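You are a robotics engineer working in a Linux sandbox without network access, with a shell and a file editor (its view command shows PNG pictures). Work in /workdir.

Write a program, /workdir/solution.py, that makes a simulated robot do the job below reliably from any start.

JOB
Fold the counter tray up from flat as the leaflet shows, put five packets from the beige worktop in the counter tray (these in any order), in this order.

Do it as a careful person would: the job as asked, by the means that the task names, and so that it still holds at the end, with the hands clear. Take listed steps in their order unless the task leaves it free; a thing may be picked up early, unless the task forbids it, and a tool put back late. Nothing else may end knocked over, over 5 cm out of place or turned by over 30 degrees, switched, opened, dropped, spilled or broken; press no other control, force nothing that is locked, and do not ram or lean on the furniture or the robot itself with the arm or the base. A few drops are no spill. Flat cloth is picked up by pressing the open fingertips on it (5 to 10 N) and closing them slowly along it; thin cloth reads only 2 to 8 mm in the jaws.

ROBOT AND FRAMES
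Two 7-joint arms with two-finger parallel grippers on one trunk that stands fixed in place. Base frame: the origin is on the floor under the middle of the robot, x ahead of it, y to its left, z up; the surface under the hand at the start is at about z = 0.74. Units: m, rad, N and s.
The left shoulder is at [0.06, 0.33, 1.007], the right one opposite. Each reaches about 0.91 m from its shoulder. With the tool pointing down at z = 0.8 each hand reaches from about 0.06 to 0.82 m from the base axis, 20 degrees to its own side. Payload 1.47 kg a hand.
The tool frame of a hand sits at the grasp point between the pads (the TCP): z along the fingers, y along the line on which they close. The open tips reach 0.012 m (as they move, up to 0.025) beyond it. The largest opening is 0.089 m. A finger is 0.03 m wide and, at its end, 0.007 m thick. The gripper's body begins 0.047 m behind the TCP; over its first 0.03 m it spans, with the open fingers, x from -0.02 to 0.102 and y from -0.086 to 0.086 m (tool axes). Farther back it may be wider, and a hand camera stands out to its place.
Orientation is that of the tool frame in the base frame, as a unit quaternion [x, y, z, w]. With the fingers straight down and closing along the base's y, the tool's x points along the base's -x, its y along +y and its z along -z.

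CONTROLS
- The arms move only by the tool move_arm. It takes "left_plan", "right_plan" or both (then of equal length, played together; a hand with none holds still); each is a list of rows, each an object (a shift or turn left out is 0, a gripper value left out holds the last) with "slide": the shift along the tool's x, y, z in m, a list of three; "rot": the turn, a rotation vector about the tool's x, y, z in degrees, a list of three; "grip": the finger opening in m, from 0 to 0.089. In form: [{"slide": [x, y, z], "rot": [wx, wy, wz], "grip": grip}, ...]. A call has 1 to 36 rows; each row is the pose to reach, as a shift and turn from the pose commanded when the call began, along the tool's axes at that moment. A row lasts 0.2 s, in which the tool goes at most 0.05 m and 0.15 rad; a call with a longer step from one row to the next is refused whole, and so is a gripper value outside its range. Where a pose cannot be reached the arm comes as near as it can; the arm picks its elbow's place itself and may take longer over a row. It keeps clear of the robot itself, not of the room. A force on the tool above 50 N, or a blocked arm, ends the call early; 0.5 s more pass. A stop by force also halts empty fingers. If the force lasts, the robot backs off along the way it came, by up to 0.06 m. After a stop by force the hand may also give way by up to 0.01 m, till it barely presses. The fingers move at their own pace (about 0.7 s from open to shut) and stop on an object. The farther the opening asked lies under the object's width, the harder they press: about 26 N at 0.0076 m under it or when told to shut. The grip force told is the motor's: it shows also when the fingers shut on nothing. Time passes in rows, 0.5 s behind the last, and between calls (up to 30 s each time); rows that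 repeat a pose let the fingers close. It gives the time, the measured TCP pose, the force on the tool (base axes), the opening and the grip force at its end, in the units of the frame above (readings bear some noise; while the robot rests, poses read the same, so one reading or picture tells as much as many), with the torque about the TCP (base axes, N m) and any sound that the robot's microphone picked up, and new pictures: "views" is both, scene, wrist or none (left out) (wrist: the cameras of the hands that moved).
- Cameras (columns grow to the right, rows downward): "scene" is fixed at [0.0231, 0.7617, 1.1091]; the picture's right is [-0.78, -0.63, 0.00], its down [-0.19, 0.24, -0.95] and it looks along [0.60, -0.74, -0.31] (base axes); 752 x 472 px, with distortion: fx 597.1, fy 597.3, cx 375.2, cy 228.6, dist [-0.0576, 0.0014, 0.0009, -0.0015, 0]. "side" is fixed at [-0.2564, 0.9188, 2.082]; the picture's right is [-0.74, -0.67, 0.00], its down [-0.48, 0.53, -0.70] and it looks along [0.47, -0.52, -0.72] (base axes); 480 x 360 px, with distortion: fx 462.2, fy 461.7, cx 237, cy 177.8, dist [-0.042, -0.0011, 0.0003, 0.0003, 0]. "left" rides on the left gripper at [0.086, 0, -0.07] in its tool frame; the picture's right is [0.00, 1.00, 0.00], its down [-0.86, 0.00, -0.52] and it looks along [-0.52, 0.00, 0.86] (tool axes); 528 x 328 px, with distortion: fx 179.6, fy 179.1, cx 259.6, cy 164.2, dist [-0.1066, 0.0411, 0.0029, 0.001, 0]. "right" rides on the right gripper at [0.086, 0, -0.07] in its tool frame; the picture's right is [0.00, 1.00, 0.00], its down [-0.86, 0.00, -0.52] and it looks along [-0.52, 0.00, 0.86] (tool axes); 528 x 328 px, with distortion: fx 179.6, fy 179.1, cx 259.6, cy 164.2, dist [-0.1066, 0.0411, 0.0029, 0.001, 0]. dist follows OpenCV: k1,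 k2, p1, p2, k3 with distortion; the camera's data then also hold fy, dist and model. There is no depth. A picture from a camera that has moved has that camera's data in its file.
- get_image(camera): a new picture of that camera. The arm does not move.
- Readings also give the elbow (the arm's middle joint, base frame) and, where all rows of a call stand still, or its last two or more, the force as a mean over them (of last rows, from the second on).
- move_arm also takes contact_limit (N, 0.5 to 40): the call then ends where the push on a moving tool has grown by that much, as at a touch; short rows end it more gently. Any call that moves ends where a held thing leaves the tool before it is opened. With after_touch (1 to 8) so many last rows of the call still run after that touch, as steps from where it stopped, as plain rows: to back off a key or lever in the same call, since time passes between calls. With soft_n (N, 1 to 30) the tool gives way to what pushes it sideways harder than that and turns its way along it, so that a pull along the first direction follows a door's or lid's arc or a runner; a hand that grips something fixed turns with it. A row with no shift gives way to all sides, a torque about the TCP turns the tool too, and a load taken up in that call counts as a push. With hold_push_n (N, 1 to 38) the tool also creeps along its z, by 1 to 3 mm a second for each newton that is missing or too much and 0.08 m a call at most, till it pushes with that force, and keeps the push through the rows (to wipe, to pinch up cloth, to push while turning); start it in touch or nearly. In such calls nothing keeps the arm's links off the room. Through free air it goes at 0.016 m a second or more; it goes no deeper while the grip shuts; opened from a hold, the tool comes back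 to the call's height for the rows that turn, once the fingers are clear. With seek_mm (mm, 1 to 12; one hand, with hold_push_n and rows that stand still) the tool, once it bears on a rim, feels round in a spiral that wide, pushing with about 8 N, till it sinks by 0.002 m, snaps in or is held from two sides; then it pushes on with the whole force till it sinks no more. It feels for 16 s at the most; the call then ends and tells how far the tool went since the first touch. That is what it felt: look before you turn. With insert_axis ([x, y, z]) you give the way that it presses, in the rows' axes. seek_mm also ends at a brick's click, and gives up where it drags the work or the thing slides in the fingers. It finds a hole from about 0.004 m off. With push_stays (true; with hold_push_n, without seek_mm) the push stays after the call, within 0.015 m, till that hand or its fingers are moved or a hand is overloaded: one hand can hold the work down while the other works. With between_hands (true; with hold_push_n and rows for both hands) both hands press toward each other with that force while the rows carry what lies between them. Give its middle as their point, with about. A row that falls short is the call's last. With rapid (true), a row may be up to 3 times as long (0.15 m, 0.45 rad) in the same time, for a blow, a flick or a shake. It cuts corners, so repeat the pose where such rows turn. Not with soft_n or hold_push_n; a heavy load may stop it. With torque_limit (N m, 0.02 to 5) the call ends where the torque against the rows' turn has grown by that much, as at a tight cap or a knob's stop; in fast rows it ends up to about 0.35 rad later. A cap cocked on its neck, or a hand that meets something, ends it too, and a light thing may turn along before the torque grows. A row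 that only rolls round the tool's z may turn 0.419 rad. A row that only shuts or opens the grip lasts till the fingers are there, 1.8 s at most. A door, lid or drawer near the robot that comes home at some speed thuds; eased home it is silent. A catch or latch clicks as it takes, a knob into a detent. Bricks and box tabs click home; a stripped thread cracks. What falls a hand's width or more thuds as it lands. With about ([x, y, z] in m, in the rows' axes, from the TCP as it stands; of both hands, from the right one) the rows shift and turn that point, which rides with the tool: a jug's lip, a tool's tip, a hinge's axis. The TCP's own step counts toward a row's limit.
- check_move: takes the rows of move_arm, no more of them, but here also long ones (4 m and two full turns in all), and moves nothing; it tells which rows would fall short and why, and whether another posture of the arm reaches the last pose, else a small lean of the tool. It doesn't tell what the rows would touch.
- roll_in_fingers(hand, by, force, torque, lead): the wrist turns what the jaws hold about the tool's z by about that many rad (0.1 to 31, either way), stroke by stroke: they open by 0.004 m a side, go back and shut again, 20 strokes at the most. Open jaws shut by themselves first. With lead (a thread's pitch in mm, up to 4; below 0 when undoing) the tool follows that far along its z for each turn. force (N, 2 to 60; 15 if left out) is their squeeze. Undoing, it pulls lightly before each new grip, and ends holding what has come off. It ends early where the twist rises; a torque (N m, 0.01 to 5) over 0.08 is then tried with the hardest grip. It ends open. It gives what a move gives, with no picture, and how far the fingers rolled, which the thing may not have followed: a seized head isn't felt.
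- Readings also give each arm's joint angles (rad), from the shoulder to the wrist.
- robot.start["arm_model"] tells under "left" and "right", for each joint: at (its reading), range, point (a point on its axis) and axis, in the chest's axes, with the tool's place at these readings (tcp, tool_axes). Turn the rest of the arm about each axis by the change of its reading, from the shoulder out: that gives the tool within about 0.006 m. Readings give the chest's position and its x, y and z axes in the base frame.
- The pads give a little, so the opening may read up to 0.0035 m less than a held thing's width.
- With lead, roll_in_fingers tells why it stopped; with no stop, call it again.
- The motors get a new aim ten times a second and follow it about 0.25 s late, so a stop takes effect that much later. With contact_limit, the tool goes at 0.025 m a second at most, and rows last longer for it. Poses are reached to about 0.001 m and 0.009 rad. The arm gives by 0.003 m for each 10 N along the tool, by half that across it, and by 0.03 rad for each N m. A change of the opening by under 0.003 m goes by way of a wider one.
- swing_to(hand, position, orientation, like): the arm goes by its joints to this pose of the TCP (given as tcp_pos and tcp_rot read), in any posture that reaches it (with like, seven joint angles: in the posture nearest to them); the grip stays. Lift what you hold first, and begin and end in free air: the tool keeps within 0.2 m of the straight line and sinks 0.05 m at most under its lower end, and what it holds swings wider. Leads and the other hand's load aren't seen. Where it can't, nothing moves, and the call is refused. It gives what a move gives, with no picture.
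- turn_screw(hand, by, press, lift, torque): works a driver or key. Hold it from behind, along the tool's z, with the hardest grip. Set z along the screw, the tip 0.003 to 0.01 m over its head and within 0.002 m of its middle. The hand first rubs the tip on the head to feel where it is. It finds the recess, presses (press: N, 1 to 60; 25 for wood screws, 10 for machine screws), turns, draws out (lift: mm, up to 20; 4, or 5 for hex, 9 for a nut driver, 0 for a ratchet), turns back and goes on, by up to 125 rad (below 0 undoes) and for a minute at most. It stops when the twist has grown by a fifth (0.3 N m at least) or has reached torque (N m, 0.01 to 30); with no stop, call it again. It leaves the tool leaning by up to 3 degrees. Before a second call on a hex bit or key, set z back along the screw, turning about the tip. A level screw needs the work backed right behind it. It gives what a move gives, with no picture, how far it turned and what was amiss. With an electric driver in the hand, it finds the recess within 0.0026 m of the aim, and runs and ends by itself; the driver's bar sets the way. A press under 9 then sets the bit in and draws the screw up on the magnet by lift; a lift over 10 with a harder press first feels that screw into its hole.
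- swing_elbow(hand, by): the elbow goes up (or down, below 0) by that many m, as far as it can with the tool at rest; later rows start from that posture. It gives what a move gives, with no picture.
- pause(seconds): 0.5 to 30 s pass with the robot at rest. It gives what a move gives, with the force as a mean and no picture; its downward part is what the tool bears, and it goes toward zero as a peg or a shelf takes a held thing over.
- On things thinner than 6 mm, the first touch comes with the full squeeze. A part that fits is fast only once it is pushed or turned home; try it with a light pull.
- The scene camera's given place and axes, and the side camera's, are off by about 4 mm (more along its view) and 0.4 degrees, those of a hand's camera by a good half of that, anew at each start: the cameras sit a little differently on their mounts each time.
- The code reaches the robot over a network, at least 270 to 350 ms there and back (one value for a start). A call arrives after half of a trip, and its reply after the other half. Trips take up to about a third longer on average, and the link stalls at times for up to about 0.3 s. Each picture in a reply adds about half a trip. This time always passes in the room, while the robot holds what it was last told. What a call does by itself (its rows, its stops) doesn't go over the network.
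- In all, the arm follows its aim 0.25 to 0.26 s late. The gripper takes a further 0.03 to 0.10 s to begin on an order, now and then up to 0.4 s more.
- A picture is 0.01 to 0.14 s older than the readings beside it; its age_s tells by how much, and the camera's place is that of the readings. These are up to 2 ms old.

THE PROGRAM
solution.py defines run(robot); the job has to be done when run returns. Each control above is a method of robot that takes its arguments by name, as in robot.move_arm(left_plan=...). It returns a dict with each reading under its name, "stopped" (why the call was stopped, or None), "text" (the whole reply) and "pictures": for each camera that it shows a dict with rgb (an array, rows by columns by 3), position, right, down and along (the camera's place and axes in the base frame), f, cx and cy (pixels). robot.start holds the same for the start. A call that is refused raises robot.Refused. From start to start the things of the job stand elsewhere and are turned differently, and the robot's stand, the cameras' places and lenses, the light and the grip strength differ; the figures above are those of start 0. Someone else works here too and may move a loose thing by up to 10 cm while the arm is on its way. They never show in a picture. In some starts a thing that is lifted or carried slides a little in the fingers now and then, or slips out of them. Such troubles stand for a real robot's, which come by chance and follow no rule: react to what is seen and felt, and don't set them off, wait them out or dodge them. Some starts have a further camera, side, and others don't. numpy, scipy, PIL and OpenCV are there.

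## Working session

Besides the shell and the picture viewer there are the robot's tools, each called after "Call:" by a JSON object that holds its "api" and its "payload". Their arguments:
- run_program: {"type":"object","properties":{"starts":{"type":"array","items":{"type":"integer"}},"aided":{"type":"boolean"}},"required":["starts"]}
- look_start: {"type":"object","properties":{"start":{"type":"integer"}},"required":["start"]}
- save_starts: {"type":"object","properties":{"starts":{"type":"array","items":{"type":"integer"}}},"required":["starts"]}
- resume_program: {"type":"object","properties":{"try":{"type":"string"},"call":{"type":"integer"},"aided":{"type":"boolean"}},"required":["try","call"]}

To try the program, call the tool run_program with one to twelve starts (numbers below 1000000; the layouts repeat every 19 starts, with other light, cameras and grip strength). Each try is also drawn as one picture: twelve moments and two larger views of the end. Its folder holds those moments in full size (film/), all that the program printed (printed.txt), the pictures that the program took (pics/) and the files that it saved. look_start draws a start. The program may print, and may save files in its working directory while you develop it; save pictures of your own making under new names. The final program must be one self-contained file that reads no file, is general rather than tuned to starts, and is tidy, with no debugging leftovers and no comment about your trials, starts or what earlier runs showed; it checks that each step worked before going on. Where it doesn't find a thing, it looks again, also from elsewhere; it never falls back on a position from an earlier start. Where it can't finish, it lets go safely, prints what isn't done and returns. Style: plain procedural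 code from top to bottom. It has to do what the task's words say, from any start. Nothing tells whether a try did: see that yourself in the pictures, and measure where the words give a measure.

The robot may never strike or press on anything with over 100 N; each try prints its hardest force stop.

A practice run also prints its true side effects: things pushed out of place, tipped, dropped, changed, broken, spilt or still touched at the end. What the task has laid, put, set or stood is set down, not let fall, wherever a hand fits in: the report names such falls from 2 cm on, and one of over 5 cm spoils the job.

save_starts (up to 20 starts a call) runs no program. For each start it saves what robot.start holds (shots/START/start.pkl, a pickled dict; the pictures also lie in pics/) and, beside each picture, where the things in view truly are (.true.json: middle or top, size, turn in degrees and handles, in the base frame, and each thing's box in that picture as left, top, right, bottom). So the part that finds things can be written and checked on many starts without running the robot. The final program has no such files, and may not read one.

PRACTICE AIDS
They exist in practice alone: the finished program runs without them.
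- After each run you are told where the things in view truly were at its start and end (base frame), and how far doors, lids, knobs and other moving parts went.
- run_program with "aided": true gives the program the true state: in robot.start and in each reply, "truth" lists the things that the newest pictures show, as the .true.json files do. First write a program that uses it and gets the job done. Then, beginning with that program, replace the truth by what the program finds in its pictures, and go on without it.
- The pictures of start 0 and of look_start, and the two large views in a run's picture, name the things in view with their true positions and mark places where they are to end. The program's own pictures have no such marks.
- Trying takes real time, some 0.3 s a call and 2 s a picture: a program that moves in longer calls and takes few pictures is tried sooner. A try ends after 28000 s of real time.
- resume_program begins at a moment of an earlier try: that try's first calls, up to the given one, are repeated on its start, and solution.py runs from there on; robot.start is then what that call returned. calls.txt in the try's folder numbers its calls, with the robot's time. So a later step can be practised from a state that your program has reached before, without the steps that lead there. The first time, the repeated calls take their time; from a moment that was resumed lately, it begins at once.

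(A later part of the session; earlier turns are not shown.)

```bash
cd /workdir; ls; ls dev; cat dev/lib.py; echo ------; cat dev/e12.py
```

```text
dev
pics
runs
shots
solution.py
start0
tmp
e0.py
e1.py
e10.py
e11.py
e12.py
e2.py
e3.py
e4.py
e5.py
e6.py
e7.py
e8.py
e9.py
fitk.py
kin.py
last.sh
lib.py
tile.py
topview.py
import numpy as np, cv2
from scipy.spatial.transform import Rotation as Rot
np.set_printoptions(precision=4, suppress=True, linewidth=200)
S = {}
_LOG = open('log.txt', 'w')
_DATA = open('data.txt', 'w')
def log(*a):
    print(*a, file=_LOG, flush=True)
HANDS = ('left', 'right')
UP = np.array([0., 0., 1.])

def unit(v):
    v = np.asarray(v, float); return v / np.linalg.norm(v)
def turn(axis, deg):
    return Rot.from_rotvec(unit(axis) * np.radians(deg)).as_matrix()
def measured(h):
    r = S['r']
    return np.array(r[h + '_tcp_pos']), Rot.from_quat(r[h + '_tcp_rot']).as_matrix()
def force(h):
    return np.array(S['r'][h + '_contact_force'])
def begin(robot):
    S['robot'] = robot; S['r'] = robot.start; S['truth'] = {}; S['packets'] = []
    for h in HANDS:
        S[h] = measured(h) + (min(0.089, robot.start[h + '_finger_gap']),)
    note(robot.start)
def note(r):
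    if r.get('truth'):
        tr = r['truth']
        if isinstance(tr, dict): tr = tr.get('things', tr)
        S['packets'] = [t for t in tr if t['name'] == 'packet']
        S['seen'] = set()
        for t in tr:
            S['truth'][t['name']] = t; S['seen'].add(t['name'])
def angles():
    return ' '.join('%s=%s' % (''.join(w[0] for w in n.split()[2:]), t['now']) for n, t in sorted(S['truth'].items()) if 'now' in t and n in S['seen'] and abs(t['now']) > 0.25) + ' tray %s %s tilt %s' % (S['truth']['counter tray']['centre'], S['truth']['counter tray']['yaw'], S['truth']['counter tray']['tilt'])
def between(a, b, t):
    w = Rot.from_matrix(a[1].T @ b[1]).as_rotvec()
    return (a[0] + t * (b[0] - a[0]), a[1] @ Rot.from_rotvec(w * t).as_matrix(), a[2] + t * (b[2] - a[2]))
def steps(a, b, step, rstep=0.14):
    ang = Rot.from_matrix(a[1].T @ b[1]).magnitude()
    return max(1, int(np.ceil(max(np.linalg.norm(b[0] - a[0]) / step, ang / rstep))))
def move(left=None, right=None, step=0.04, views='none', say=None, **kw):
    ways = {h: w for h, w in (('left', left), ('right', right)) if w is not None}
    ways = {h: ([w] if isinstance(w, tuple) else list(w)) for h, w in ways.items()}
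    n = max(len(w) for w in ways.values())
    for h in ways:
        ways[h] = [S[h]] + ways[h] + [ways[h][-1]] * (n - len(ways[h]))
    path = {h: [] for h in ways}
    for i in range(n):
        k = max(steps(w[i], w[i + 1], step) for w in ways.values())
        for h, w in ways.items():
            path[h] += [between(w[i], w[i + 1], (j + 1) / k) for j in range(k)]
    total = len(next(iter(path.values())))
    for i in range(0, total, 36):
        plans = {}
        for h in ways:
            p0, R0, _ = S[h]
            plans[h + '_plan'] = [{'slide': (R0.T @ (p - p0)).tolist(), 'rot': np.degrees(Rot.from_matrix(R0.T @ R).as_rotvec()).tolist(), 'grip': float(np.clip(g, 0, 0.089))} for p, R, g in path[h][i:i + 36]]
        last = i + 36 >= total
        r = S['robot'].move_arm(views=views if last else 'none', **plans, **kw)
        S['r'] = r; note(r)
        for h in ways:
            rows = [S[h]] + path[h][i:i + 36]
            S[h] = rows[-1]
            why = r['stopped'] or ''
            if False:
                S['whys'].add(why[-60:]); log('   WHY', why)
            if "on the row's line" in why:
                k = int(why.split('row ')[1].split()[0])
                a, b = rows[k - 1], rows[k]
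                d = b[0] - a[0]
                t = (measured(h)[0] - a[0]) @ d / max(d @ d, 1e-12)
                S[h] = (a[0] + d * t,) + between(a, b, np.clip(t, 0, 1))[1:2] + (b[2],)
            elif why or 'hold_push_n' in kw or 'soft_n' in kw:
                S[h] = measured(h) + (S[h][2],)
        if not r['stopped'] and 'hold_push_n' not in kw:
            for h in ways: print(h, *S[h][0], *Rot.from_matrix(S[h][1]).as_quat(), *r[h + '_tcp_pos'], *r[h + '_tcp_rot'], *r[h + '_contact_force'], *r[h + '_torque'], *r[h + '_joint angles'], file=_DATA, flush=True)
        if 'out of reach' in r['text'] and S.get('strict', True):
            log('REACH', say, extra(r)); raise SystemExit
        if r['stopped']: break
    if say is not None:
        log('[%s] t=%.1f' % (say, r['time']), ' | '.join('%s p %s err %s f %s tq %s gap %.4f/%.0f' % (h[0], measured(h)[0], np.round((measured(h)[0] - path[h][-1][0]) * 1000, 1), force(h), r[h + '_torque'], r[h + '_finger_gap'], r[h + '_gripper_force']) for h in ways), (r['stopped'] or '').replace('the force on the tool changed by as much as was asked','TOUCH').split(';')[0][:150], extra(r))
        if views != 'none' and r.get('truth'): log('     ', angles())
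    return r
def extra(r):
    keys = ('time', 'left_', 'right_', 'chest')
    return ' / '.join(l for l in r['text'].split('\n') if not l.startswith(keys) and 'joints allow' not in l and not l.startswith('stopped in'))[:400]
def down(xdir):
    x = unit([xdir[0], xdir[1], 0]); z = -UP
    return np.column_stack([x, np.cross(z, x), z])
def frame(z, x):
    z = unit(z); x = unit(np.asarray(x) - z * np.dot(x, z))
    return np.column_stack([x, np.cross(z, x), z])
def look(cam='scene', say=''):
    r = S['robot'].get_image(camera=cam); note(r)
    if r.get('truth'): log('  look', say, angles())
    return r['pictures'][cam]
def tray_truth():
    t = S['truth']['counter tray']
    a = np.radians(t['yaw']); u = np.array([np.cos(a), np.sin(a), 0])
    if u[1] < 0: u = -u
    v = np.array([u[1], -u[0], 0])   # u to the robot's left, v away from the robot
    c = np.array([t['centre'][0], t['centre'][1], 0.74])
    return c, u, v

def tip(g):
    return float(np.sqrt(0.0549 ** 2 - (g / 2 - 0.0093) ** 2) - 0.0297)
def heading(h, R):
    """Unwrapped direction of the tool's x: 0 is away from the robot, positive is toward the other hand."""
    s = -1 if h == 'left' else 1
    a = s * np.degrees(np.arctan2(R[1, 0], R[0, 0]))
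    return a + 360 if a < -140 else a
def spin_way(h, goal, n=4):
    p0, R0, g0 = S[h]; p1, R1, g1 = goal
    s = -1 if h == 'left' else 1
    d = s * (heading(h, R1) - heading(h, R0))
    rest = Rot.from_matrix(R1 @ (turn(UP, d) @ R0).T).as_rotvec()
    return [(p0 + (p1 - p0) * t, Rot.from_rotvec(rest * t).as_matrix() @ turn(UP, d * t) @ R0, g0 + (g1 - g0) * t) for t in np.arange(1, n + 1) / n]
def meanforce(h, sec=1.0):
    r = S['robot'].pause(seconds=sec); S['r'] = r
    return force(h)

def at_tip(p, R, g):
    return (p - R[:, 2] * tip(g), R, g)
sg = {'left': 1, 'right': -1}
def both(f, **kw):
    return move(left=f('left'), right=f('right'), **kw)

JOINT_GIVE = np.array([0.75, 1.75, 1.3, 0.75, 4.4, 4.4, 7.0]) / 1000
def jacobian(h):
    m = S['robot'].start['arm_model'][h]; q = S['r'][h + '_joint angles']
    R = np.eye(3); t = np.zeros(3); pts = []; axs = []
    for i in range(7):
        p = R @ np.array(m['point'][i]) + t; a = unit(R @ np.array(m['axis'][i]))
        pts.append(p); axs.append(a)
        Q = Rot.from_rotvec(a * (q[i] - m['at'][i])).as_matrix()
        R = Q @ R; t = Q @ (t - p) + p
    tcp = R @ np.array(m['tcp']) + t
    return np.vstack([np.cross(axs, tcp - np.array(pts)).T, np.array(axs).T])
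def braced(h, pose, F, at):
    """The pose to ask for so that the hand stands at pose while the force F acts on it at the point at."""
    J = jacobian(h)
    d = J @ (JOINT_GIVE * (J.T @ np.r_[F, np.cross(at - pose[0], F)]))
    return (pose[0] - d[:3], Rot.from_rotvec(-d[3:]).as_matrix() @ pose[1], pose[2])
L = 0.0535
def pad_pose(q, out, lean, g, x, side=0):
    """Pose whose outer pad ends at q; the hand leans outward by lean degrees and toward x by side."""
    a = np.radians(lean)
    z = -UP * np.cos(a) - out * np.sin(a); yo = out * np.cos(a) - UP * np.sin(a)
    T = turn(np.cross(UP, x), side)
    return (q - T @ (yo * g / 2 + z * tip(g)), T @ frame(z, x), g)
def moment(th):
    return 0.0235 * min(th, 0.36 * th + 7.7)
def lean_frame(x, out, lean, side):
    a = np.radians(lean)
    return turn(np.cross(UP, x), side) @ frame(-UP * np.cos(a) - out * np.sin(a), x)
def touch(h, pose, depth=0.012):
    move(**{h: (pose[0] - UP * depth, pose[1], pose[2])}, step=0.002, contact_limit=3)
    return measured(h)[0][2]
def hold(hh, q, V=20, R=None):
    R = S[hh][1] if R is None else R
    H0 = (q - R[:, 2] * tip(0), R, 0.0)
    move(**{hh: spin_way(hh, (H0[0] + UP * 0.1, R, 0), 3) + [(H0[0] + UP * 0.004, R, 0)]})
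    move(**{hh: [H0, braced(hh, H0, UP * V, q)]}, step=0.006)
    move(**{hh: braced(hh, S[hh], UP * V - force(hh), S[hh][0] + R[:, 2] * tip(0))}, say='hold')
    return H0
def unhold(hh, H0):
    move(**{hh: [H0, (H0[0] + UP * 0.12, H0[1], 0)]})
def flap(to, ph, r=0.0494):
    """Point on the inner wall, r from its hinge, as (along, up), and the wall's direction."""
    d = lambda a: np.array([np.cos(np.radians(a)), np.sin(np.radians(a))])
    return np.array([0.153, 0.0015]) + 0.0532 * d(to) + 0.007 * d(to + ph / 2) + r * d(to + ph), d(to + ph)
------

def lift_end(hp):
    c, u, v = tray_truth(); out = u * sg[hp]
    g = 0.06; dz = 0; dr = 0
    def P(r, z, lean, gg=g, F=0, V=0):
        q = c + out * (r + dr - F * 0.00013) + UP * (z + dz)
        return braced(hp, pad_pose(q, out, lean, gg, v), out * F + UP * V, q)
    move(**{hp: spin_way(hp, P(0.275, 0.12, 4), 3) + [P(0.273, 0.005, 4)]})
    dz = touch(hp, S[hp]) - P(0.273, 0, 4)[0][2]; log('dz', dz)
    move(**{hp: P(0.273, 0.0003, 4)})
    H0 = hold('right', c - u * 0.1 + UP * 0.003, 25, lean_frame(-u, v, 0, 5))
    for _ in range(4):
        move(**{hp: [P(0.2625, 0.0003, 4, F=9)]}, step=0.004, say='squeeze')
        f = force(hp) @ out
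        dr -= (9 - f) * 0.0006; log('dr', dr, force('right'))
        if f > 5.5: break
    def A(to, ph, lean, N):
        e, d = flap(to, ph); k = unit(e - [0.153, 0.0015])
        return P(e[0], e[1] - 0.0012, lean, g, N * k[0] + 1.2 * k[1], N * k[1] - 1.2 * k[0])
    move(**{hp: [A(4, 4, 2, 8), A(10, 10, -2, 8), A(20, 16, -6, 8), A(32, 20, -10, 8)]}, say='32', views='scene')
    move(**{hp: [P(0.25, 0.05, -4, 0.064), P(0.275, 0.04, 4, 0.064), P(0.28, 0.07, 4, 0.064), P(0.28, 0.07, 8, 0)]}, say='release', views='scene')
    def T(r, z, lean, F=0, V=0):
        q = c + out * (r + dr) + UP * (z + dz)
        R = lean_frame(v, out, lean, 0)
        return braced(hp, (q - R[:, 2] * tip(0), R, 0), out * F + UP * V, q)
    def B(to, ph, lean=8):
        if to + ph < 75:
            e, d = flap(to, ph)
            return T(e[0] + 0.008, max(0.003, e[1] - 0.013), lean, 3, 0)
        e, d = flap(to, ph, 0.038); n = np.array([d[1], -d[0]])
        e = e + n * (0.0015 + 0.007 * abs(n[0]))
        return T(e[0], e[1], lean, 4 * n[0], 4 * n[1])
    move(**{hp: [T(0.283, 0.004, 8), B(8, 2), B(18, 8), B(30, 15), B(40, 22), B(50, 30)]}, say='B50', views='scene')
    move(**{hp: [B(60, 38), B(70, 45), B(80, 52), B(88, 60)]}, say='B88', views='scene')
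    move(**{hp: [B(88, 75), B(88, 90)]}, say='B88/90', views='both')
    move(**{hp: [B(87, 105), B(85, 120)]}, say='B85/120', views='both')
    move(**{hp: [B(80, 135, 4), B(75, 150, 0), B(70, 170, 0)]}, say='B70/170', views='both')
    move(**{hp: [B(75, 150, 0), B(80, 120, 4), B(70, 105), B(55, 90), T(0.17, 0.13, 4)]}, say='off', views='both')
def run(robot):
    begin(robot)
    look()
    c, u, v = tray_truth()
    lift_end('left')
```

```bash
cd /workdir; cat dev/e8.py; echo -----; cat dev/e10.py; echo -----; cat dev/e11.py; ls runs/024_start10 runs/024_start10/pics; cat dev/last.sh
```

```text
def walls():
    return [S['truth'][n]['now'] for n in ('counter tray front wall', 'counter tray back wall') if n in S['truth']]
def run(robot):
    begin(robot)
    c, u, v = tray_truth()
    back = 'left' if v[1] > 0 else 'right'
    out = {h: v if h == back else -v for h in HANDS}
    g = 0.054
    dz = {h: 0.0 for h in HANDS}
    def P(h, r, z, lean, gg=g, F=0, V=0, side=6):
        q = c + out[h] * (r - F * 0.00013) + UP * (z + dz[h])
        return braced(h, pad_pose(q, out[h], lean, gg, u * sg[h], side), out[h] * F + UP * V, q)
    both(lambda h: spin_way(h, (c + u * 0.2 * sg[h] + out[h] * 0.08 + UP * 0.17, down(u * sg[h]), g), 6))
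    both(lambda h: [P(h, 0.14, 0.10, 4.5), P(h, 0.136, 0.006, 4.5)])
    for h in HANDS:
        move(**{h: P(h, 0.136, -0.006, 4.5)}, step=0.002, contact_limit=3)
        m = measured(h); dz[h] = m[0][2] - P(h, 0.136, 0.0, 4.5)[0][2]; log('dz', dz[h])
        move(**{h: P(h, 0.136, 0.0005, 4.5)})
    both(lambda h: [P(h, 0.13, 0, 4.5, V=2), P(h, 0.13, 0, 3.5, F=12, V=2), P(h, 0.13, 0, 3, F=22, V=2)], step=0.006, say='squeeze')
    def arc(h, th, lean, F, gg=g, low=0.0, side=6):
        a = np.radians(th)
        V = max(0, F * np.tan(a) - moment(th) / L / np.cos(a))
        return P(h, 0.0765 + L * np.cos(a), L * np.sin(a) - low, lean, gg, F, V, side)
    both(lambda h: [arc(h, 4, 0, 28), arc(h, 8, -3, 32), arc(h, 14, -3, 31, 0.058), arc(h, 21, -2, 28, 0.062), arc(h, 28, 0, 25, 0.062)], say='28', views='scene')
    both(lambda h: [arc(h, 18, 0, 14, 0.066), arc(h, 10, 0, 3, 0.066), P(h, 0.14, 0.012, 4, 0.066), P(h, 0.14, 0.04, 4, 0.066)], say='release', views='both')
    c, u, v = tray_truth(); out = {h: v if h == back else -v for h in HANDS}
    g = 0.05
    both(lambda h: [P(h, 0.14, 0.04, 10, g), P(h, 0.138, 0.001, 12, g), P(h, 0.13, 0.001, 12, g)], say='again')
    both(lambda h: [arc(h, 10, 12, 8, g, 0.008), arc(h, 15, 12, 20, g, 0.008), arc(h, 25, 12, 23, g, 0.008), arc(h, 35, 12, 20, g, 0.008)], say='35', views='scene')
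    both(lambda h: [arc(h, 50, 13, 18, g, 0.008, 10), arc(h, 65, 15, 17, g, 0.008, 14)], say='65', views='both')
    both(lambda h: [P(h, 0.11, 0.035, 12, 0.056, side=14), P(h, 0.135, 0.03, 8, 0.056, side=14), P(h, 0.14, 0.09, 8, 0.056, side=14)], say='release', views='both')
-----

def fold_wall(side, hp, hh, top=165, dwell=0):
    look()
    c, u, v = tray_truth(); out = v * side
    Rh = lean_frame(u * sg[hh], out, 0, 22)
    qh = c + u * sg[hh] * 0.025 - out * 0.005 + UP * 0.003
    H0 = (qh - Rh[:, 2] * tip(0) - Rh[:, 0] * 0.015, Rh, 0.0)
    cp = c + u * sg[hp] * 0.015
    def H(F=0, V=30):
        return braced(hh, H0, UP * V - out * F, qh)
    def T(r, z, lean, sd, F=0, V=0):
        q = cp + out * r + UP * z
        R = lean_frame(u * sg[hp], out, lean, sd)
        yo = R[:, 1] * np.sign(R[:, 1] @ out)
        return braced(hp, (q + yo * 0.007 - R[:, 2] * tip(0), R, 0), out * F + UP * V, q), H(F * 0.6)
    def push(th, lean, sd):
        a = np.radians(th)
        if th < 70: return T(0.0765 + L * np.cos(a), L * np.sin(a) - 0.011 - th / 70 * 0.002, lean, sd, 12, -3)
        return T(0.0765 + 0.042 * np.cos(a) + 0.0015 * np.sin(a), 0.0015 + 0.042 * np.sin(a) - 0.0015 * np.cos(a) + 0.015 * np.sin(np.radians(sd)), lean, sd, 10 * np.sin(a), -10 * np.cos(a))
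    def go(rows, **kw):
        move(**{hp: [r[0] for r in rows]}, **kw)
    move(**{hh: [(H0[0] + UP * 0.1, Rh, 0), (H0[0] + UP * 0.005, Rh, 0)], hp: [T(0.145, 0.1, 8, 0)[0], T(0.142, 0.004, 8, 0)[0]]})
    move(**{hh: [H(0, 0), H(1, 15), H(4)]}, step=0.006, say='hold')
    go([T(0.132, 0.004, 8, 0), push(20, 8, 0), push(35, 8, 3), push(50, 9, 6), push(65, 10, 9)], say='65', views='scene')
    go([push(80, 11, 12), push(95, 12, 14), push(110, 13, 15), push(125, 14, 16)], say='125', views='scene')
    for V in top:
        go([T(0.0765 - 0.033, 0.034, 14, 16, 5, V)], say='V%d' % V, views='scene', step=0.005)
    if dwell:
        meanforce(hp, dwell); log('dwell', force(hp)); look()
    go([push(th, 14, 16) for th in (125, 110, 90, 75)] + [T(0.11, 0.05, 8, 12), T(0.11, 0.1, 8, 12)], say='back', views='both')
    move(**{hh: [H(0, 0), (H0[0] + UP * 0.1, Rh, 0)]}, say='up')
def run(robot):
    begin(robot)
    look()
    c, u, v = tray_truth()
    both(lambda h: (c + u * 0.15 * sg[h] + UP * 0.17, down(u * sg[h]), 0))
    b, f = ('left', 'right') if v[1] > 0 else ('right', 'left')
    fold_wall(1, b, f, top=(12, 25, 40))
    both(lambda h: (c + u * 0.15 * sg[h] + UP * 0.17, down(u * sg[h]), 0))
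    fold_wall(-1, f, b, top=(12, 22), dwell=20)
    both(lambda h: (c + u * 0.15 * sg[h] + UP * 0.17, down(u * sg[h]), 0), views='both', say='end')
-----

def fold_wall(side, hp, hh, top=165, dwell=0):
    look()
    c, u, v = tray_truth(); out = v * side
    Rh = lean_frame(u * sg[hh], out, 0, 22)
    qh = c + u * sg[hh] * 0.025 - out * 0.005 + UP * 0.003
    H0 = (qh - Rh[:, 2] * tip(0) - Rh[:, 0] * 0.015, Rh, 0.0)
    cp = c + u * sg[hp] * 0.015
    def H(F=0, V=30):
        return braced(hh, H0, UP * V - out * F, qh)
    def T(r, z, lean, sd, F=0, V=0):
        q = cp + out * r + UP * z
        R = lean_frame(u * sg[hp], out, lean, sd)
        yo = R[:, 1] * np.sign(R[:, 1] @ out)
        return braced(hp, (q + yo * 0.007 - R[:, 2] * tip(0), R, 0), out * F + UP * V, q), H(F * 0.6)
    def push(th, lean, sd):
        a = np.radians(th)
        if th < 70: return T(0.0765 + L * np.cos(a), L * np.sin(a) - 0.011 - th / 70 * 0.002, lean, sd, 12, -3)
        return T(0.0765 + 0.042 * np.cos(a) + 0.0015 * np.sin(a), 0.0015 + 0.042 * np.sin(a) - 0.0015 * np.cos(a) + 0.015 * np.sin(np.radians(sd)), lean, sd, 10 * np.sin(a), -10 * np.cos(a))
    def go(rows, **kw):
        move(**{hp: [r[0] for r in rows]}, **kw)
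    move(**{hh: [(H0[0] + UP * 0.1, Rh, 0), (H0[0] + UP * 0.005, Rh, 0)], hp: [T(0.145, 0.1, 8, 0)[0], T(0.142, 0.004, 8, 0)[0]]})
    move(**{hh: [H(0, 0), H(1, 15), H(4)]}, step=0.006, say='hold')
    go([T(0.132, 0.004, 8, 0), push(20, 8, 0), push(35, 8, 3), push(50, 9, 6), push(65, 10, 9)], say='65', views='scene')
    go([push(80, 11, 12), push(95, 12, 14), push(110, 13, 15), push(125, 14, 16)], say='125', views='scene')
    for V in top:
        go([T(0.0765 - 0.033, 0.034, 14, 16, 5, V)], say='V%d' % V, views='scene', step=0.005)
    if dwell:
        [meanforce(hp, 30) for _ in range(dwell // 30)]; log('dwell', force(hp)); look()
    go([push(th, 14, 16) for th in (125, 110, 90, 75)] + [T(0.11, 0.05, 8, 12), T(0.11, 0.1, 8, 12)], say='back', views='both')
    move(**{hh: [H(0, 0), (H0[0] + UP * 0.1, Rh, 0)]}, say='up')

def hold(hh, q, V=20, x=None):
    R = S[hh][1] if x is None else down(x)
    H0 = (q - R[:, 2] * tip(0), R, 0.0)
    move(**{hh: [(H0[0] + UP * 0.09, R, 0), (H0[0] + UP * 0.004, R, 0)]})
    move(**{hh: [H0, braced(hh, H0, UP * V, q)]}, step=0.006, say='hold')
    return H0
def unhold(hh, H0):
    move(**{hh: [H0, (H0[0] + UP * 0.12, H0[1], 0)]})
def fold_ear(hp, side, top, dwell=0, tw=82):
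    c, u, v = tray_truth(); out = v * side; end = u * sg[hp]
    R = down(end)
    pivot = c + end * 0.15 + out * (0.0765 + 0.04 * np.cos(np.radians(tw)))
    def E(th, F=0, z=0.025, extra=0):
        a = np.radians(th)
        e = end * np.cos(a) - out * np.sin(a); n = end * np.sin(a) + out * np.cos(a)
        h = 0.015 * abs(n @ R[:, 0]) + 0.009 * abs(n @ R[:, 1]) + 0.0015 + extra
        q = pivot + e * 0.04 + n * h + UP * z
        return braced(hp, (q + UP * tip(0), R, 0), n * F, q)
    move(**{hp: [E(-10, 0, 0.10, 0.012), E(-10, 0, 0.025, 0.012)]})
    move(**{hp: [E(th, 2) for th in range(0, 91, 15)]}, say='ear90', views='scene')
    move(**{hp: [E(th, 2) for th in np.linspace(105, top, 4)]}, say='eartop', views='both')
    if dwell: meanforce(hp, dwell); log('dwell', force(hp))
    move(**{hp: [E(th) for th in np.linspace(top, 72, 6)] + [E(72, 0, 0.10)]}, say='earback', views='both')
def run(robot):
    begin(robot)
    look()
    c, u, v = tray_truth()
    fold_wall(1, 'left', 'right', top=(12, 25), dwell=60)
    both(lambda h: (c + u * 0.15 * sg[h] + UP * 0.17, down(u * sg[h]), 0), views='both')
    c, u, v = tray_truth()
    H0 = hold('right', c - u * 0.1 + UP * 0.003)
    fold_ear('left', 1, 150); fold_ear('left', -1, 160)
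    unhold('right', H0)
    H0 = hold('left', c + u * 0.1 + UP * 0.003)
    fold_ear('right', 1, 150, 5); fold_ear('right', -1, 140, 20)
    unhold('left', H0)
    both(lambda h: (c + u * 0.15 * sg[h] + UP * 0.17, down(u * sg[h]), 0), views='both', say='end')
runs/024_start10:
calls.txt
data.txt
film
film.png
log.txt
pics
printed.txt
solution.py

runs/024_start10/pics:
102_left.json
102_left.png
102_right.json
102_right.png
102_scene.json
102_scene.png
103_scene.json
103_scene.png
115_scene.json
115_scene.png
116_scene.json
116_scene.png
117_scene.json
117_scene.png
118_scene.json
118_scene.png
119_left.json
119_left.png
119_scene.json
119_scene.png
120_left.json
120_left.png
120_scene.json
120_scene.png
121_left.json
121_left.png
121_scene.json
121_scene.png
122_left.json
122_left.png
122_scene.json
122_scene.png
d=$(ls -d /workdir/runs/* | tail -${1:-1} | head -1); echo $d; cat $d/log.txt | sed -E 's/ tq \[[^]]*\]//g; s/ p \[[^]]*\]//g; s/\[ +/[/g; s/  +/ /g' | cut -c1-260; tail -5 $d/printed.txt
```

```bash
cd /workdir; cat runs/024_start10/log.txt | cut -c1-330; cat dev/topview.py; cat dev/tile.py; cat tmp/sum2.py; python3 tmp/sum2.py
```

```text
  look  lbe=85.8 lfe=88.3 low=0.3 rbe=84.1 rfe=81.7 tray [0.489, -0.022, 0.741] 106.0 tilt 0
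dz 0.00031081246367159476
[hold] t=265.3 r p [ 0.5172 -0.1203  0.7677] err [10.   4.3 16.8] f [ 3.9  0.7 21.9] tq [-0.26, -0.15, 0.05] gap 0.0000/22  
[squeeze] t=266.9 l p [0.4266 0.2    0.7662] err [0.4 1.5 1.4] f [-0.6  1.7  3.2] tq [0.12, 0.07, -0.02] gap 0.0608/1  
dr -0.004320283622048795 [ 3.5 -0.2 21.5]
[squeeze] t=268.1 l p [0.4268 0.1968 0.766 ] err [-0.7  2.7  1.1] f [-0.9  2.6  5.2] tq [0.17, 0.13, 0.0] gap 0.0613/2  
dr -0.008071871204243837 [ 2.8 -0.2 22.1]
[squeeze] t=269.2 l p [0.428  0.1931 0.7661] err [-0.5  2.7  1.2] f [-0.9  1.6  3.4] tq [0.14, 0.05, 0.03] gap 0.0605/1  
dr -0.012400215804001871 [ 3.8  1.1 22.1]
[squeeze] t=270.4 l p [0.4291 0.1875 0.7661] err [-0.6  1.3  1.1] f [-0.3  1.   2.7] tq [0.09, 0.04, -0.02] gap 0.0605/1  
dr -0.01717384406239182 [ 4.1  0.8 21.6]
[32] t=272.1 l p [0.4382 0.1524 0.8277] err [-0.5  1.7 -0.3] f [ 0.5  0.5 -0.3] tq [0.0, 0.02, 0.02] gap 0.0602/0  
      lbe=85.8 lfe=88.3 low=0.3 rbe=84.3 rfe=81.8 tray [0.488, -0.022, 0.741] 106.0 tilt 0
[release] t=274.4 l p [0.4141 0.2355 0.8346] err [-1.5  1.6  0.1] f [-0.2 -0.7 -0.3] tq [-0.01, 0.03, -0.01] gap 0.0000/20  
      bw=79.9 fw=81.0 lbe=85.8 lfe=88.3 low=0.3 tray [0.488, -0.022, 0.741] 106.0 tilt 0
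[B50] t=276.8 l p [0.4362 0.1622 0.8503] err [-0.4  1.4  1. ] f [ 1.1  0.1 -0.5] tq [0.02, -0.01, -0.01] gap 0.0000/20  
      lbe=85.8 lfe=88.3 low=0.3 rbe=84.3 rfe=81.8 tray [0.488, -0.022, 0.741] 106.0 tilt 0
[B88] t=278.6 l p [0.4578 0.0823 0.8497] err [-0.6  0.8  0.3] f [ 0.2  0.3 -0.1] tq [0.01, -0.05, -0.01] gap 0.0000/20  
      bw=79.9 fw=81.0 lbe=85.8 lfe=88.3 low=0.3 rbe=84.3 rfe=81.8 tray [0.488, -0.022, 0.741] 106.0 tilt 0
[B88/90] t=280.0 l p [0.4596 0.0739 0.8256] err [-1.4  0.8 -0.8] f [0.7 0.3 0.8] tq [-0.04, -0.02, -0.01] gap 0.0000/20  
      bw=79.9 fw=81.0 lbe=85.8 lfe=88.3 low=0.3 rbe=84.3 rfe=81.8 tray [0.488, -0.022, 0.741] 106.0 tilt 0
[B85/120] t=281.5 l p [0.4593 0.0789 0.8097] err [-0.7  1.6  0.1] f [-0.6  0.2  0.7] tq [0.02, -0.02, 0.01] gap 0.0000/20  
      fw=81.0 lbe=85.8 lfe=88.3 low=0.3 rbe=84.3 rfe=81.8 tray [0.488, -0.022, 0.741] 106.0 tilt 0
[B70/170] t=283.2 l p [0.4532 0.0992 0.7889] err [-1.4  1.7  0.2] f [-0.9 -0.3 -0.5] tq [0.01, -0.03, -0.01] gap 0.0000/20  
      lbe=85.8 lfe=88.3 low=0.3 rbe=84.3 rfe=81.8 tray [0.488, -0.022, 0.741] 106.0 tilt 0
[off] t=285.6 l p [0.4442 0.1266 0.8946] err [-2.2  0.1 -0.1] f [-0.4 -0.4 -0.5] tq [0.02, -0.02, 0.0] gap 0.0000/20  
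      bw=79.9 fw=81.0 lbe=85.8 lfe=88.3 low=0.3 rbe=84.3 rfe=81.8 tray [0.488, -0.022, 0.741] 106.0 tilt 0
import sys,cv2,numpy as np,json,glob
def proj(cam,P):
    P=np.asarray(P,float)-np.array(cam['position'])
    x=P@np.array(cam['right']);y=P@np.array(cam['down']);z=P@np.array(cam['along'])
    z=np.maximum(z,1e-3);x=x/z;y=y/z
    k1,k2,p1,p2,k3=cam['dist'];r2=x*x+y*y
    d=1+k1*r2+k2*r2*r2+k3*r2**3
    xd=x*d+2*p1*x*y+p2*(r2+2*x*x);yd=y*d+p1*(r2+2*y*y)+2*p2*x*y
    u=cam['f']*xd+cam['cx'];v=cam['fy']*yd+cam['cy']
    u=np.where(r2>(4 if cam['f']<300 else 1.2),-100,u)
    return u,v
def top(png,c,u,v,ur,vr,res,z):
    cam=json.load(open(png[:-4]+'.json'));im=cv2.imread(png)
    U,V=np.meshgrid(np.arange(ur[1],ur[0],-res),np.arange(vr[1],vr[0],-res))
    P=c+U[...,None]*u+V[...,None]*v;P[...,2]=z
    a,b=proj(cam,P)
    return cv2.remap(im,a.astype('f'),b.astype('f'),cv2.INTER_CUBIC)
if __name__=='__main__':
    ims=[]
    for s in range(19):
        im=top(f'shots/{s}/pics/000_scene.png',np.zeros(3),np.array([0,1.,0]),np.array([1.,0,0]),(-.6,.6),(.2,1.0),0.003,0.742)
        cv2.putText(im,str(s),(4,20),0,0.7,(0,255,255),2)
        for x in np.arange(.2,1,.1): cv2.line(im,(0,int((1-x)/.003)),(8,int((1-x)/.003)),(0,255,0))
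        ims.append(im)
    ims.append(im*0)
    cv2.imwrite('tmp/tops.png',np.vstack([np.hstack(ims[i:i+4]) for i in range(0,20,4)]))
import sys,cv2,numpy as np,os
# tile.py out cols scale files...   (file may carry :x0,y0,x1,y1)
out,cols,sc=sys.argv[1],int(sys.argv[2]),float(sys.argv[3])
ims=[]
for f in sys.argv[4:]:
    crop=None
    if ':' in f: f,c=f.split(':'); crop=list(map(int,c.split(',')))
    im=cv2.imread(f)
    if crop: im=im[crop[1]:crop[3],crop[0]:crop[2]]
    im=cv2.resize(im,None,fx=sc,fy=sc,interpolation=cv2.INTER_CUBIC if sc>1 else cv2.INTER_AREA)
    cv2.putText(im,os.path.basename(f)[:-4],(4,16),0,0.55,(0,255,255),1)
    ims.append(im)
H=max(i.shape[0] for i in ims);W=max(i.shape[1] for i in ims)
rows=-(-len(ims)//cols)
T=np.zeros((rows*H,cols*W,3),np.uint8)
for k,im in enumerate(ims): T[k//cols*H:k//cols*H+im.shape[0],k%cols*W:k%cols*W+im.shape[1]]=im
cv2.imwrite(out,T)
import json,glob,numpy as np
for s in range(19):
    T={};P={}
    for f in glob.glob(f'shots/{s}/pics/*.true.json'):
        for t in json.load(open(f))['things']:
            if t['name']=='packet': P[tuple(t['centre'])]=t
            else: T[t['name']]=t
    t=T['counter tray'];a=np.radians(t['yaw']);u=np.array([np.cos(a),np.sin(a)]);u*=np.sign(u[1]);v=np.array([u[1],-u[0]]);c=np.array(t['centre'][:2])
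    cam=json.load(open(f'shots/{s}/pics/000_scene.json'))
    print(s,c,'yaw %.0f'%np.degrees(np.arctan2(v[1],v[0])),'cam',np.round(cam['position'],2),' '.join('(%.2f,%.2f,%.0f)'%((np.array(k[:2])-c)@u,(np.array(k[:2])-c)@v,(p['yaw']-t['yaw']+90)%180-90) for k,p in sorted(P.items(),key=lambda k:k[0][1])))
print(set(T))
0 [0.541 0.069] yaw -15 cam [0.02 0.76 1.11] (-0.37,0.25,19) (-0.32,0.08,16) (0.27,-0.21,-10) (0.34,-0.00,12) (0.32,-0.10,20)
1 [0.637 0.084] yaw -38 cam [ 0.09 -0.71  1.31] (-0.35,0.25,35) (-0.33,0.09,69) (0.16,-0.29,46) (0.29,-0.14,57) (0.23,-0.23,10)
2 [ 0.56  -0.008] yaw 5 cam [0.35 0.82 1.13] (-0.36,-0.12,24) (-0.30,0.12,-8) (0.29,0.18,28) (0.36,-0.07,-11) (0.36,0.04,3)
3 [0.597 0.04 ] yaw -23 cam [ 0.05 -0.64  1.11] (-0.32,0.10,28) (-0.33,0.01,2) (0.27,-0.16,7) (0.35,-0.04,25) (0.29,-0.28,16)
4 [ 0.581 -0.022] yaw -22 cam [-0.15 -0.95  1.32] (-0.34,0.06,14) (-0.18,0.22,19) (0.24,-0.17,48) (0.34,-0.01,26) (0.31,-0.27,15)
5 [ 0.54  -0.093] yaw 4 cam [ 0.25 -0.91  1.22] (-0.35,-0.07,7) (-0.29,-0.17,-28) (0.29,0.17,-11) (0.34,0.02,2) (0.36,-0.15,-1)
6 [0.536 0.137] yaw 11 cam [ 0.06 -0.67  1.14] (-0.36,-0.15,15) (-0.35,0.01,-12) (0.25,0.23,-32) (0.32,0.07,-13) (0.38,-0.01,0)
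7 [0.528 0.044] yaw -16 cam [ 0.45 -0.9   1.25] (-0.39,-0.00,29) (-0.31,0.18,40) (0.20,-0.19,-2) (0.41,0.00,18) (0.34,-0.23,3)
8 [ 0.481 -0.005] yaw 16 cam [ 0.17 -0.87  1.13] (-0.36,-0.19,-32) (-0.34,-0.01,7) (0.28,0.27,-19) (0.35,0.07,-37) (0.42,-0.05,-19)
9 [0.517 0.157] yaw -13 cam [0.27 0.95 1.21] (-0.44,0.05,42) (-0.36,0.22,51) (0.27,-0.19,13) (0.34,0.09,40) (0.34,-0.07,-6)
10 [ 0.509 -0.016] yaw 14 cam [ 0.3  -0.9   1.15] (-0.37,0.03,-8) (-0.29,-0.15,-24) (0.19,0.25,-4) (0.33,0.09,-9) (0.39,0.00,-20)
11 [ 0.554 -0.014] yaw -2 cam [0.24 0.85 1.05] (-0.38,0.15,-22) (-0.34,-0.09,-18) (0.28,0.13,-6) (0.31,-0.18,0) (0.32,-0.09,-6)
12 [0.617 0.002] yaw -5 cam [-0.05  0.71  1.07] (-0.35,-0.09,-27) (-0.28,0.12,-25) (0.34,0.12,46) (0.31,-0.21,4) (0.35,-0.14,18)
13 [0.585 0.008] yaw -1 cam [ 0.26 -0.89  1.24] (-0.44,0.08,30) (-0.31,-0.12,12) (0.28,-0.13,10) (0.29,0.14,11) (0.33,-0.05,0)
14 [0.482 0.109] yaw 1 cam [-0.01  1.17  1.22] (-0.36,-0.03,19) (-0.31,0.11,-36) (0.15,0.19,1) (0.30,0.04,-5) (0.33,-0.04,16)
15 [ 0.566 -0.051] yaw -18 cam [0.2  0.71 1.24] (-0.42,0.15,-2) (-0.25,0.20,11) (0.27,-0.14,41) (0.32,-0.06,11) (0.37,0.06,24)
16 [ 0.571 -0.002] yaw -21 cam [ 0.07 -0.79  1.11] (-0.37,0.04,1) (-0.29,0.17,42) (0.29,-0.13,26) (0.26,-0.23,11) (0.24,-0.30,24)
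17 [ 0.522 -0.101] yaw 7 cam [0.08 0.63 1.23] (-0.35,-0.07,0) (-0.34,0.13,-15) (0.33,-0.06,19) (0.34,0.03,6) (0.36,0.19,-39)
18 [0.645 0.074] yaw 9 cam [ 0.1  -1.09  1.37] (-0.39,-0.20,-42) (-0.39,0.08,27) (0.29,0.22,2) (0.33,0.03,-15) (0.38,-0.11,-15)
{'counter tray right back ear', 'counter tray back wall', 'counter tray right outer wall', 'counter tray right front ear', 'counter tray right wall top', 'counter tray front wall', 'counter tray right inner wall', 'counter tray left front ear', 'counter tray inside', 'counter tray'}
```

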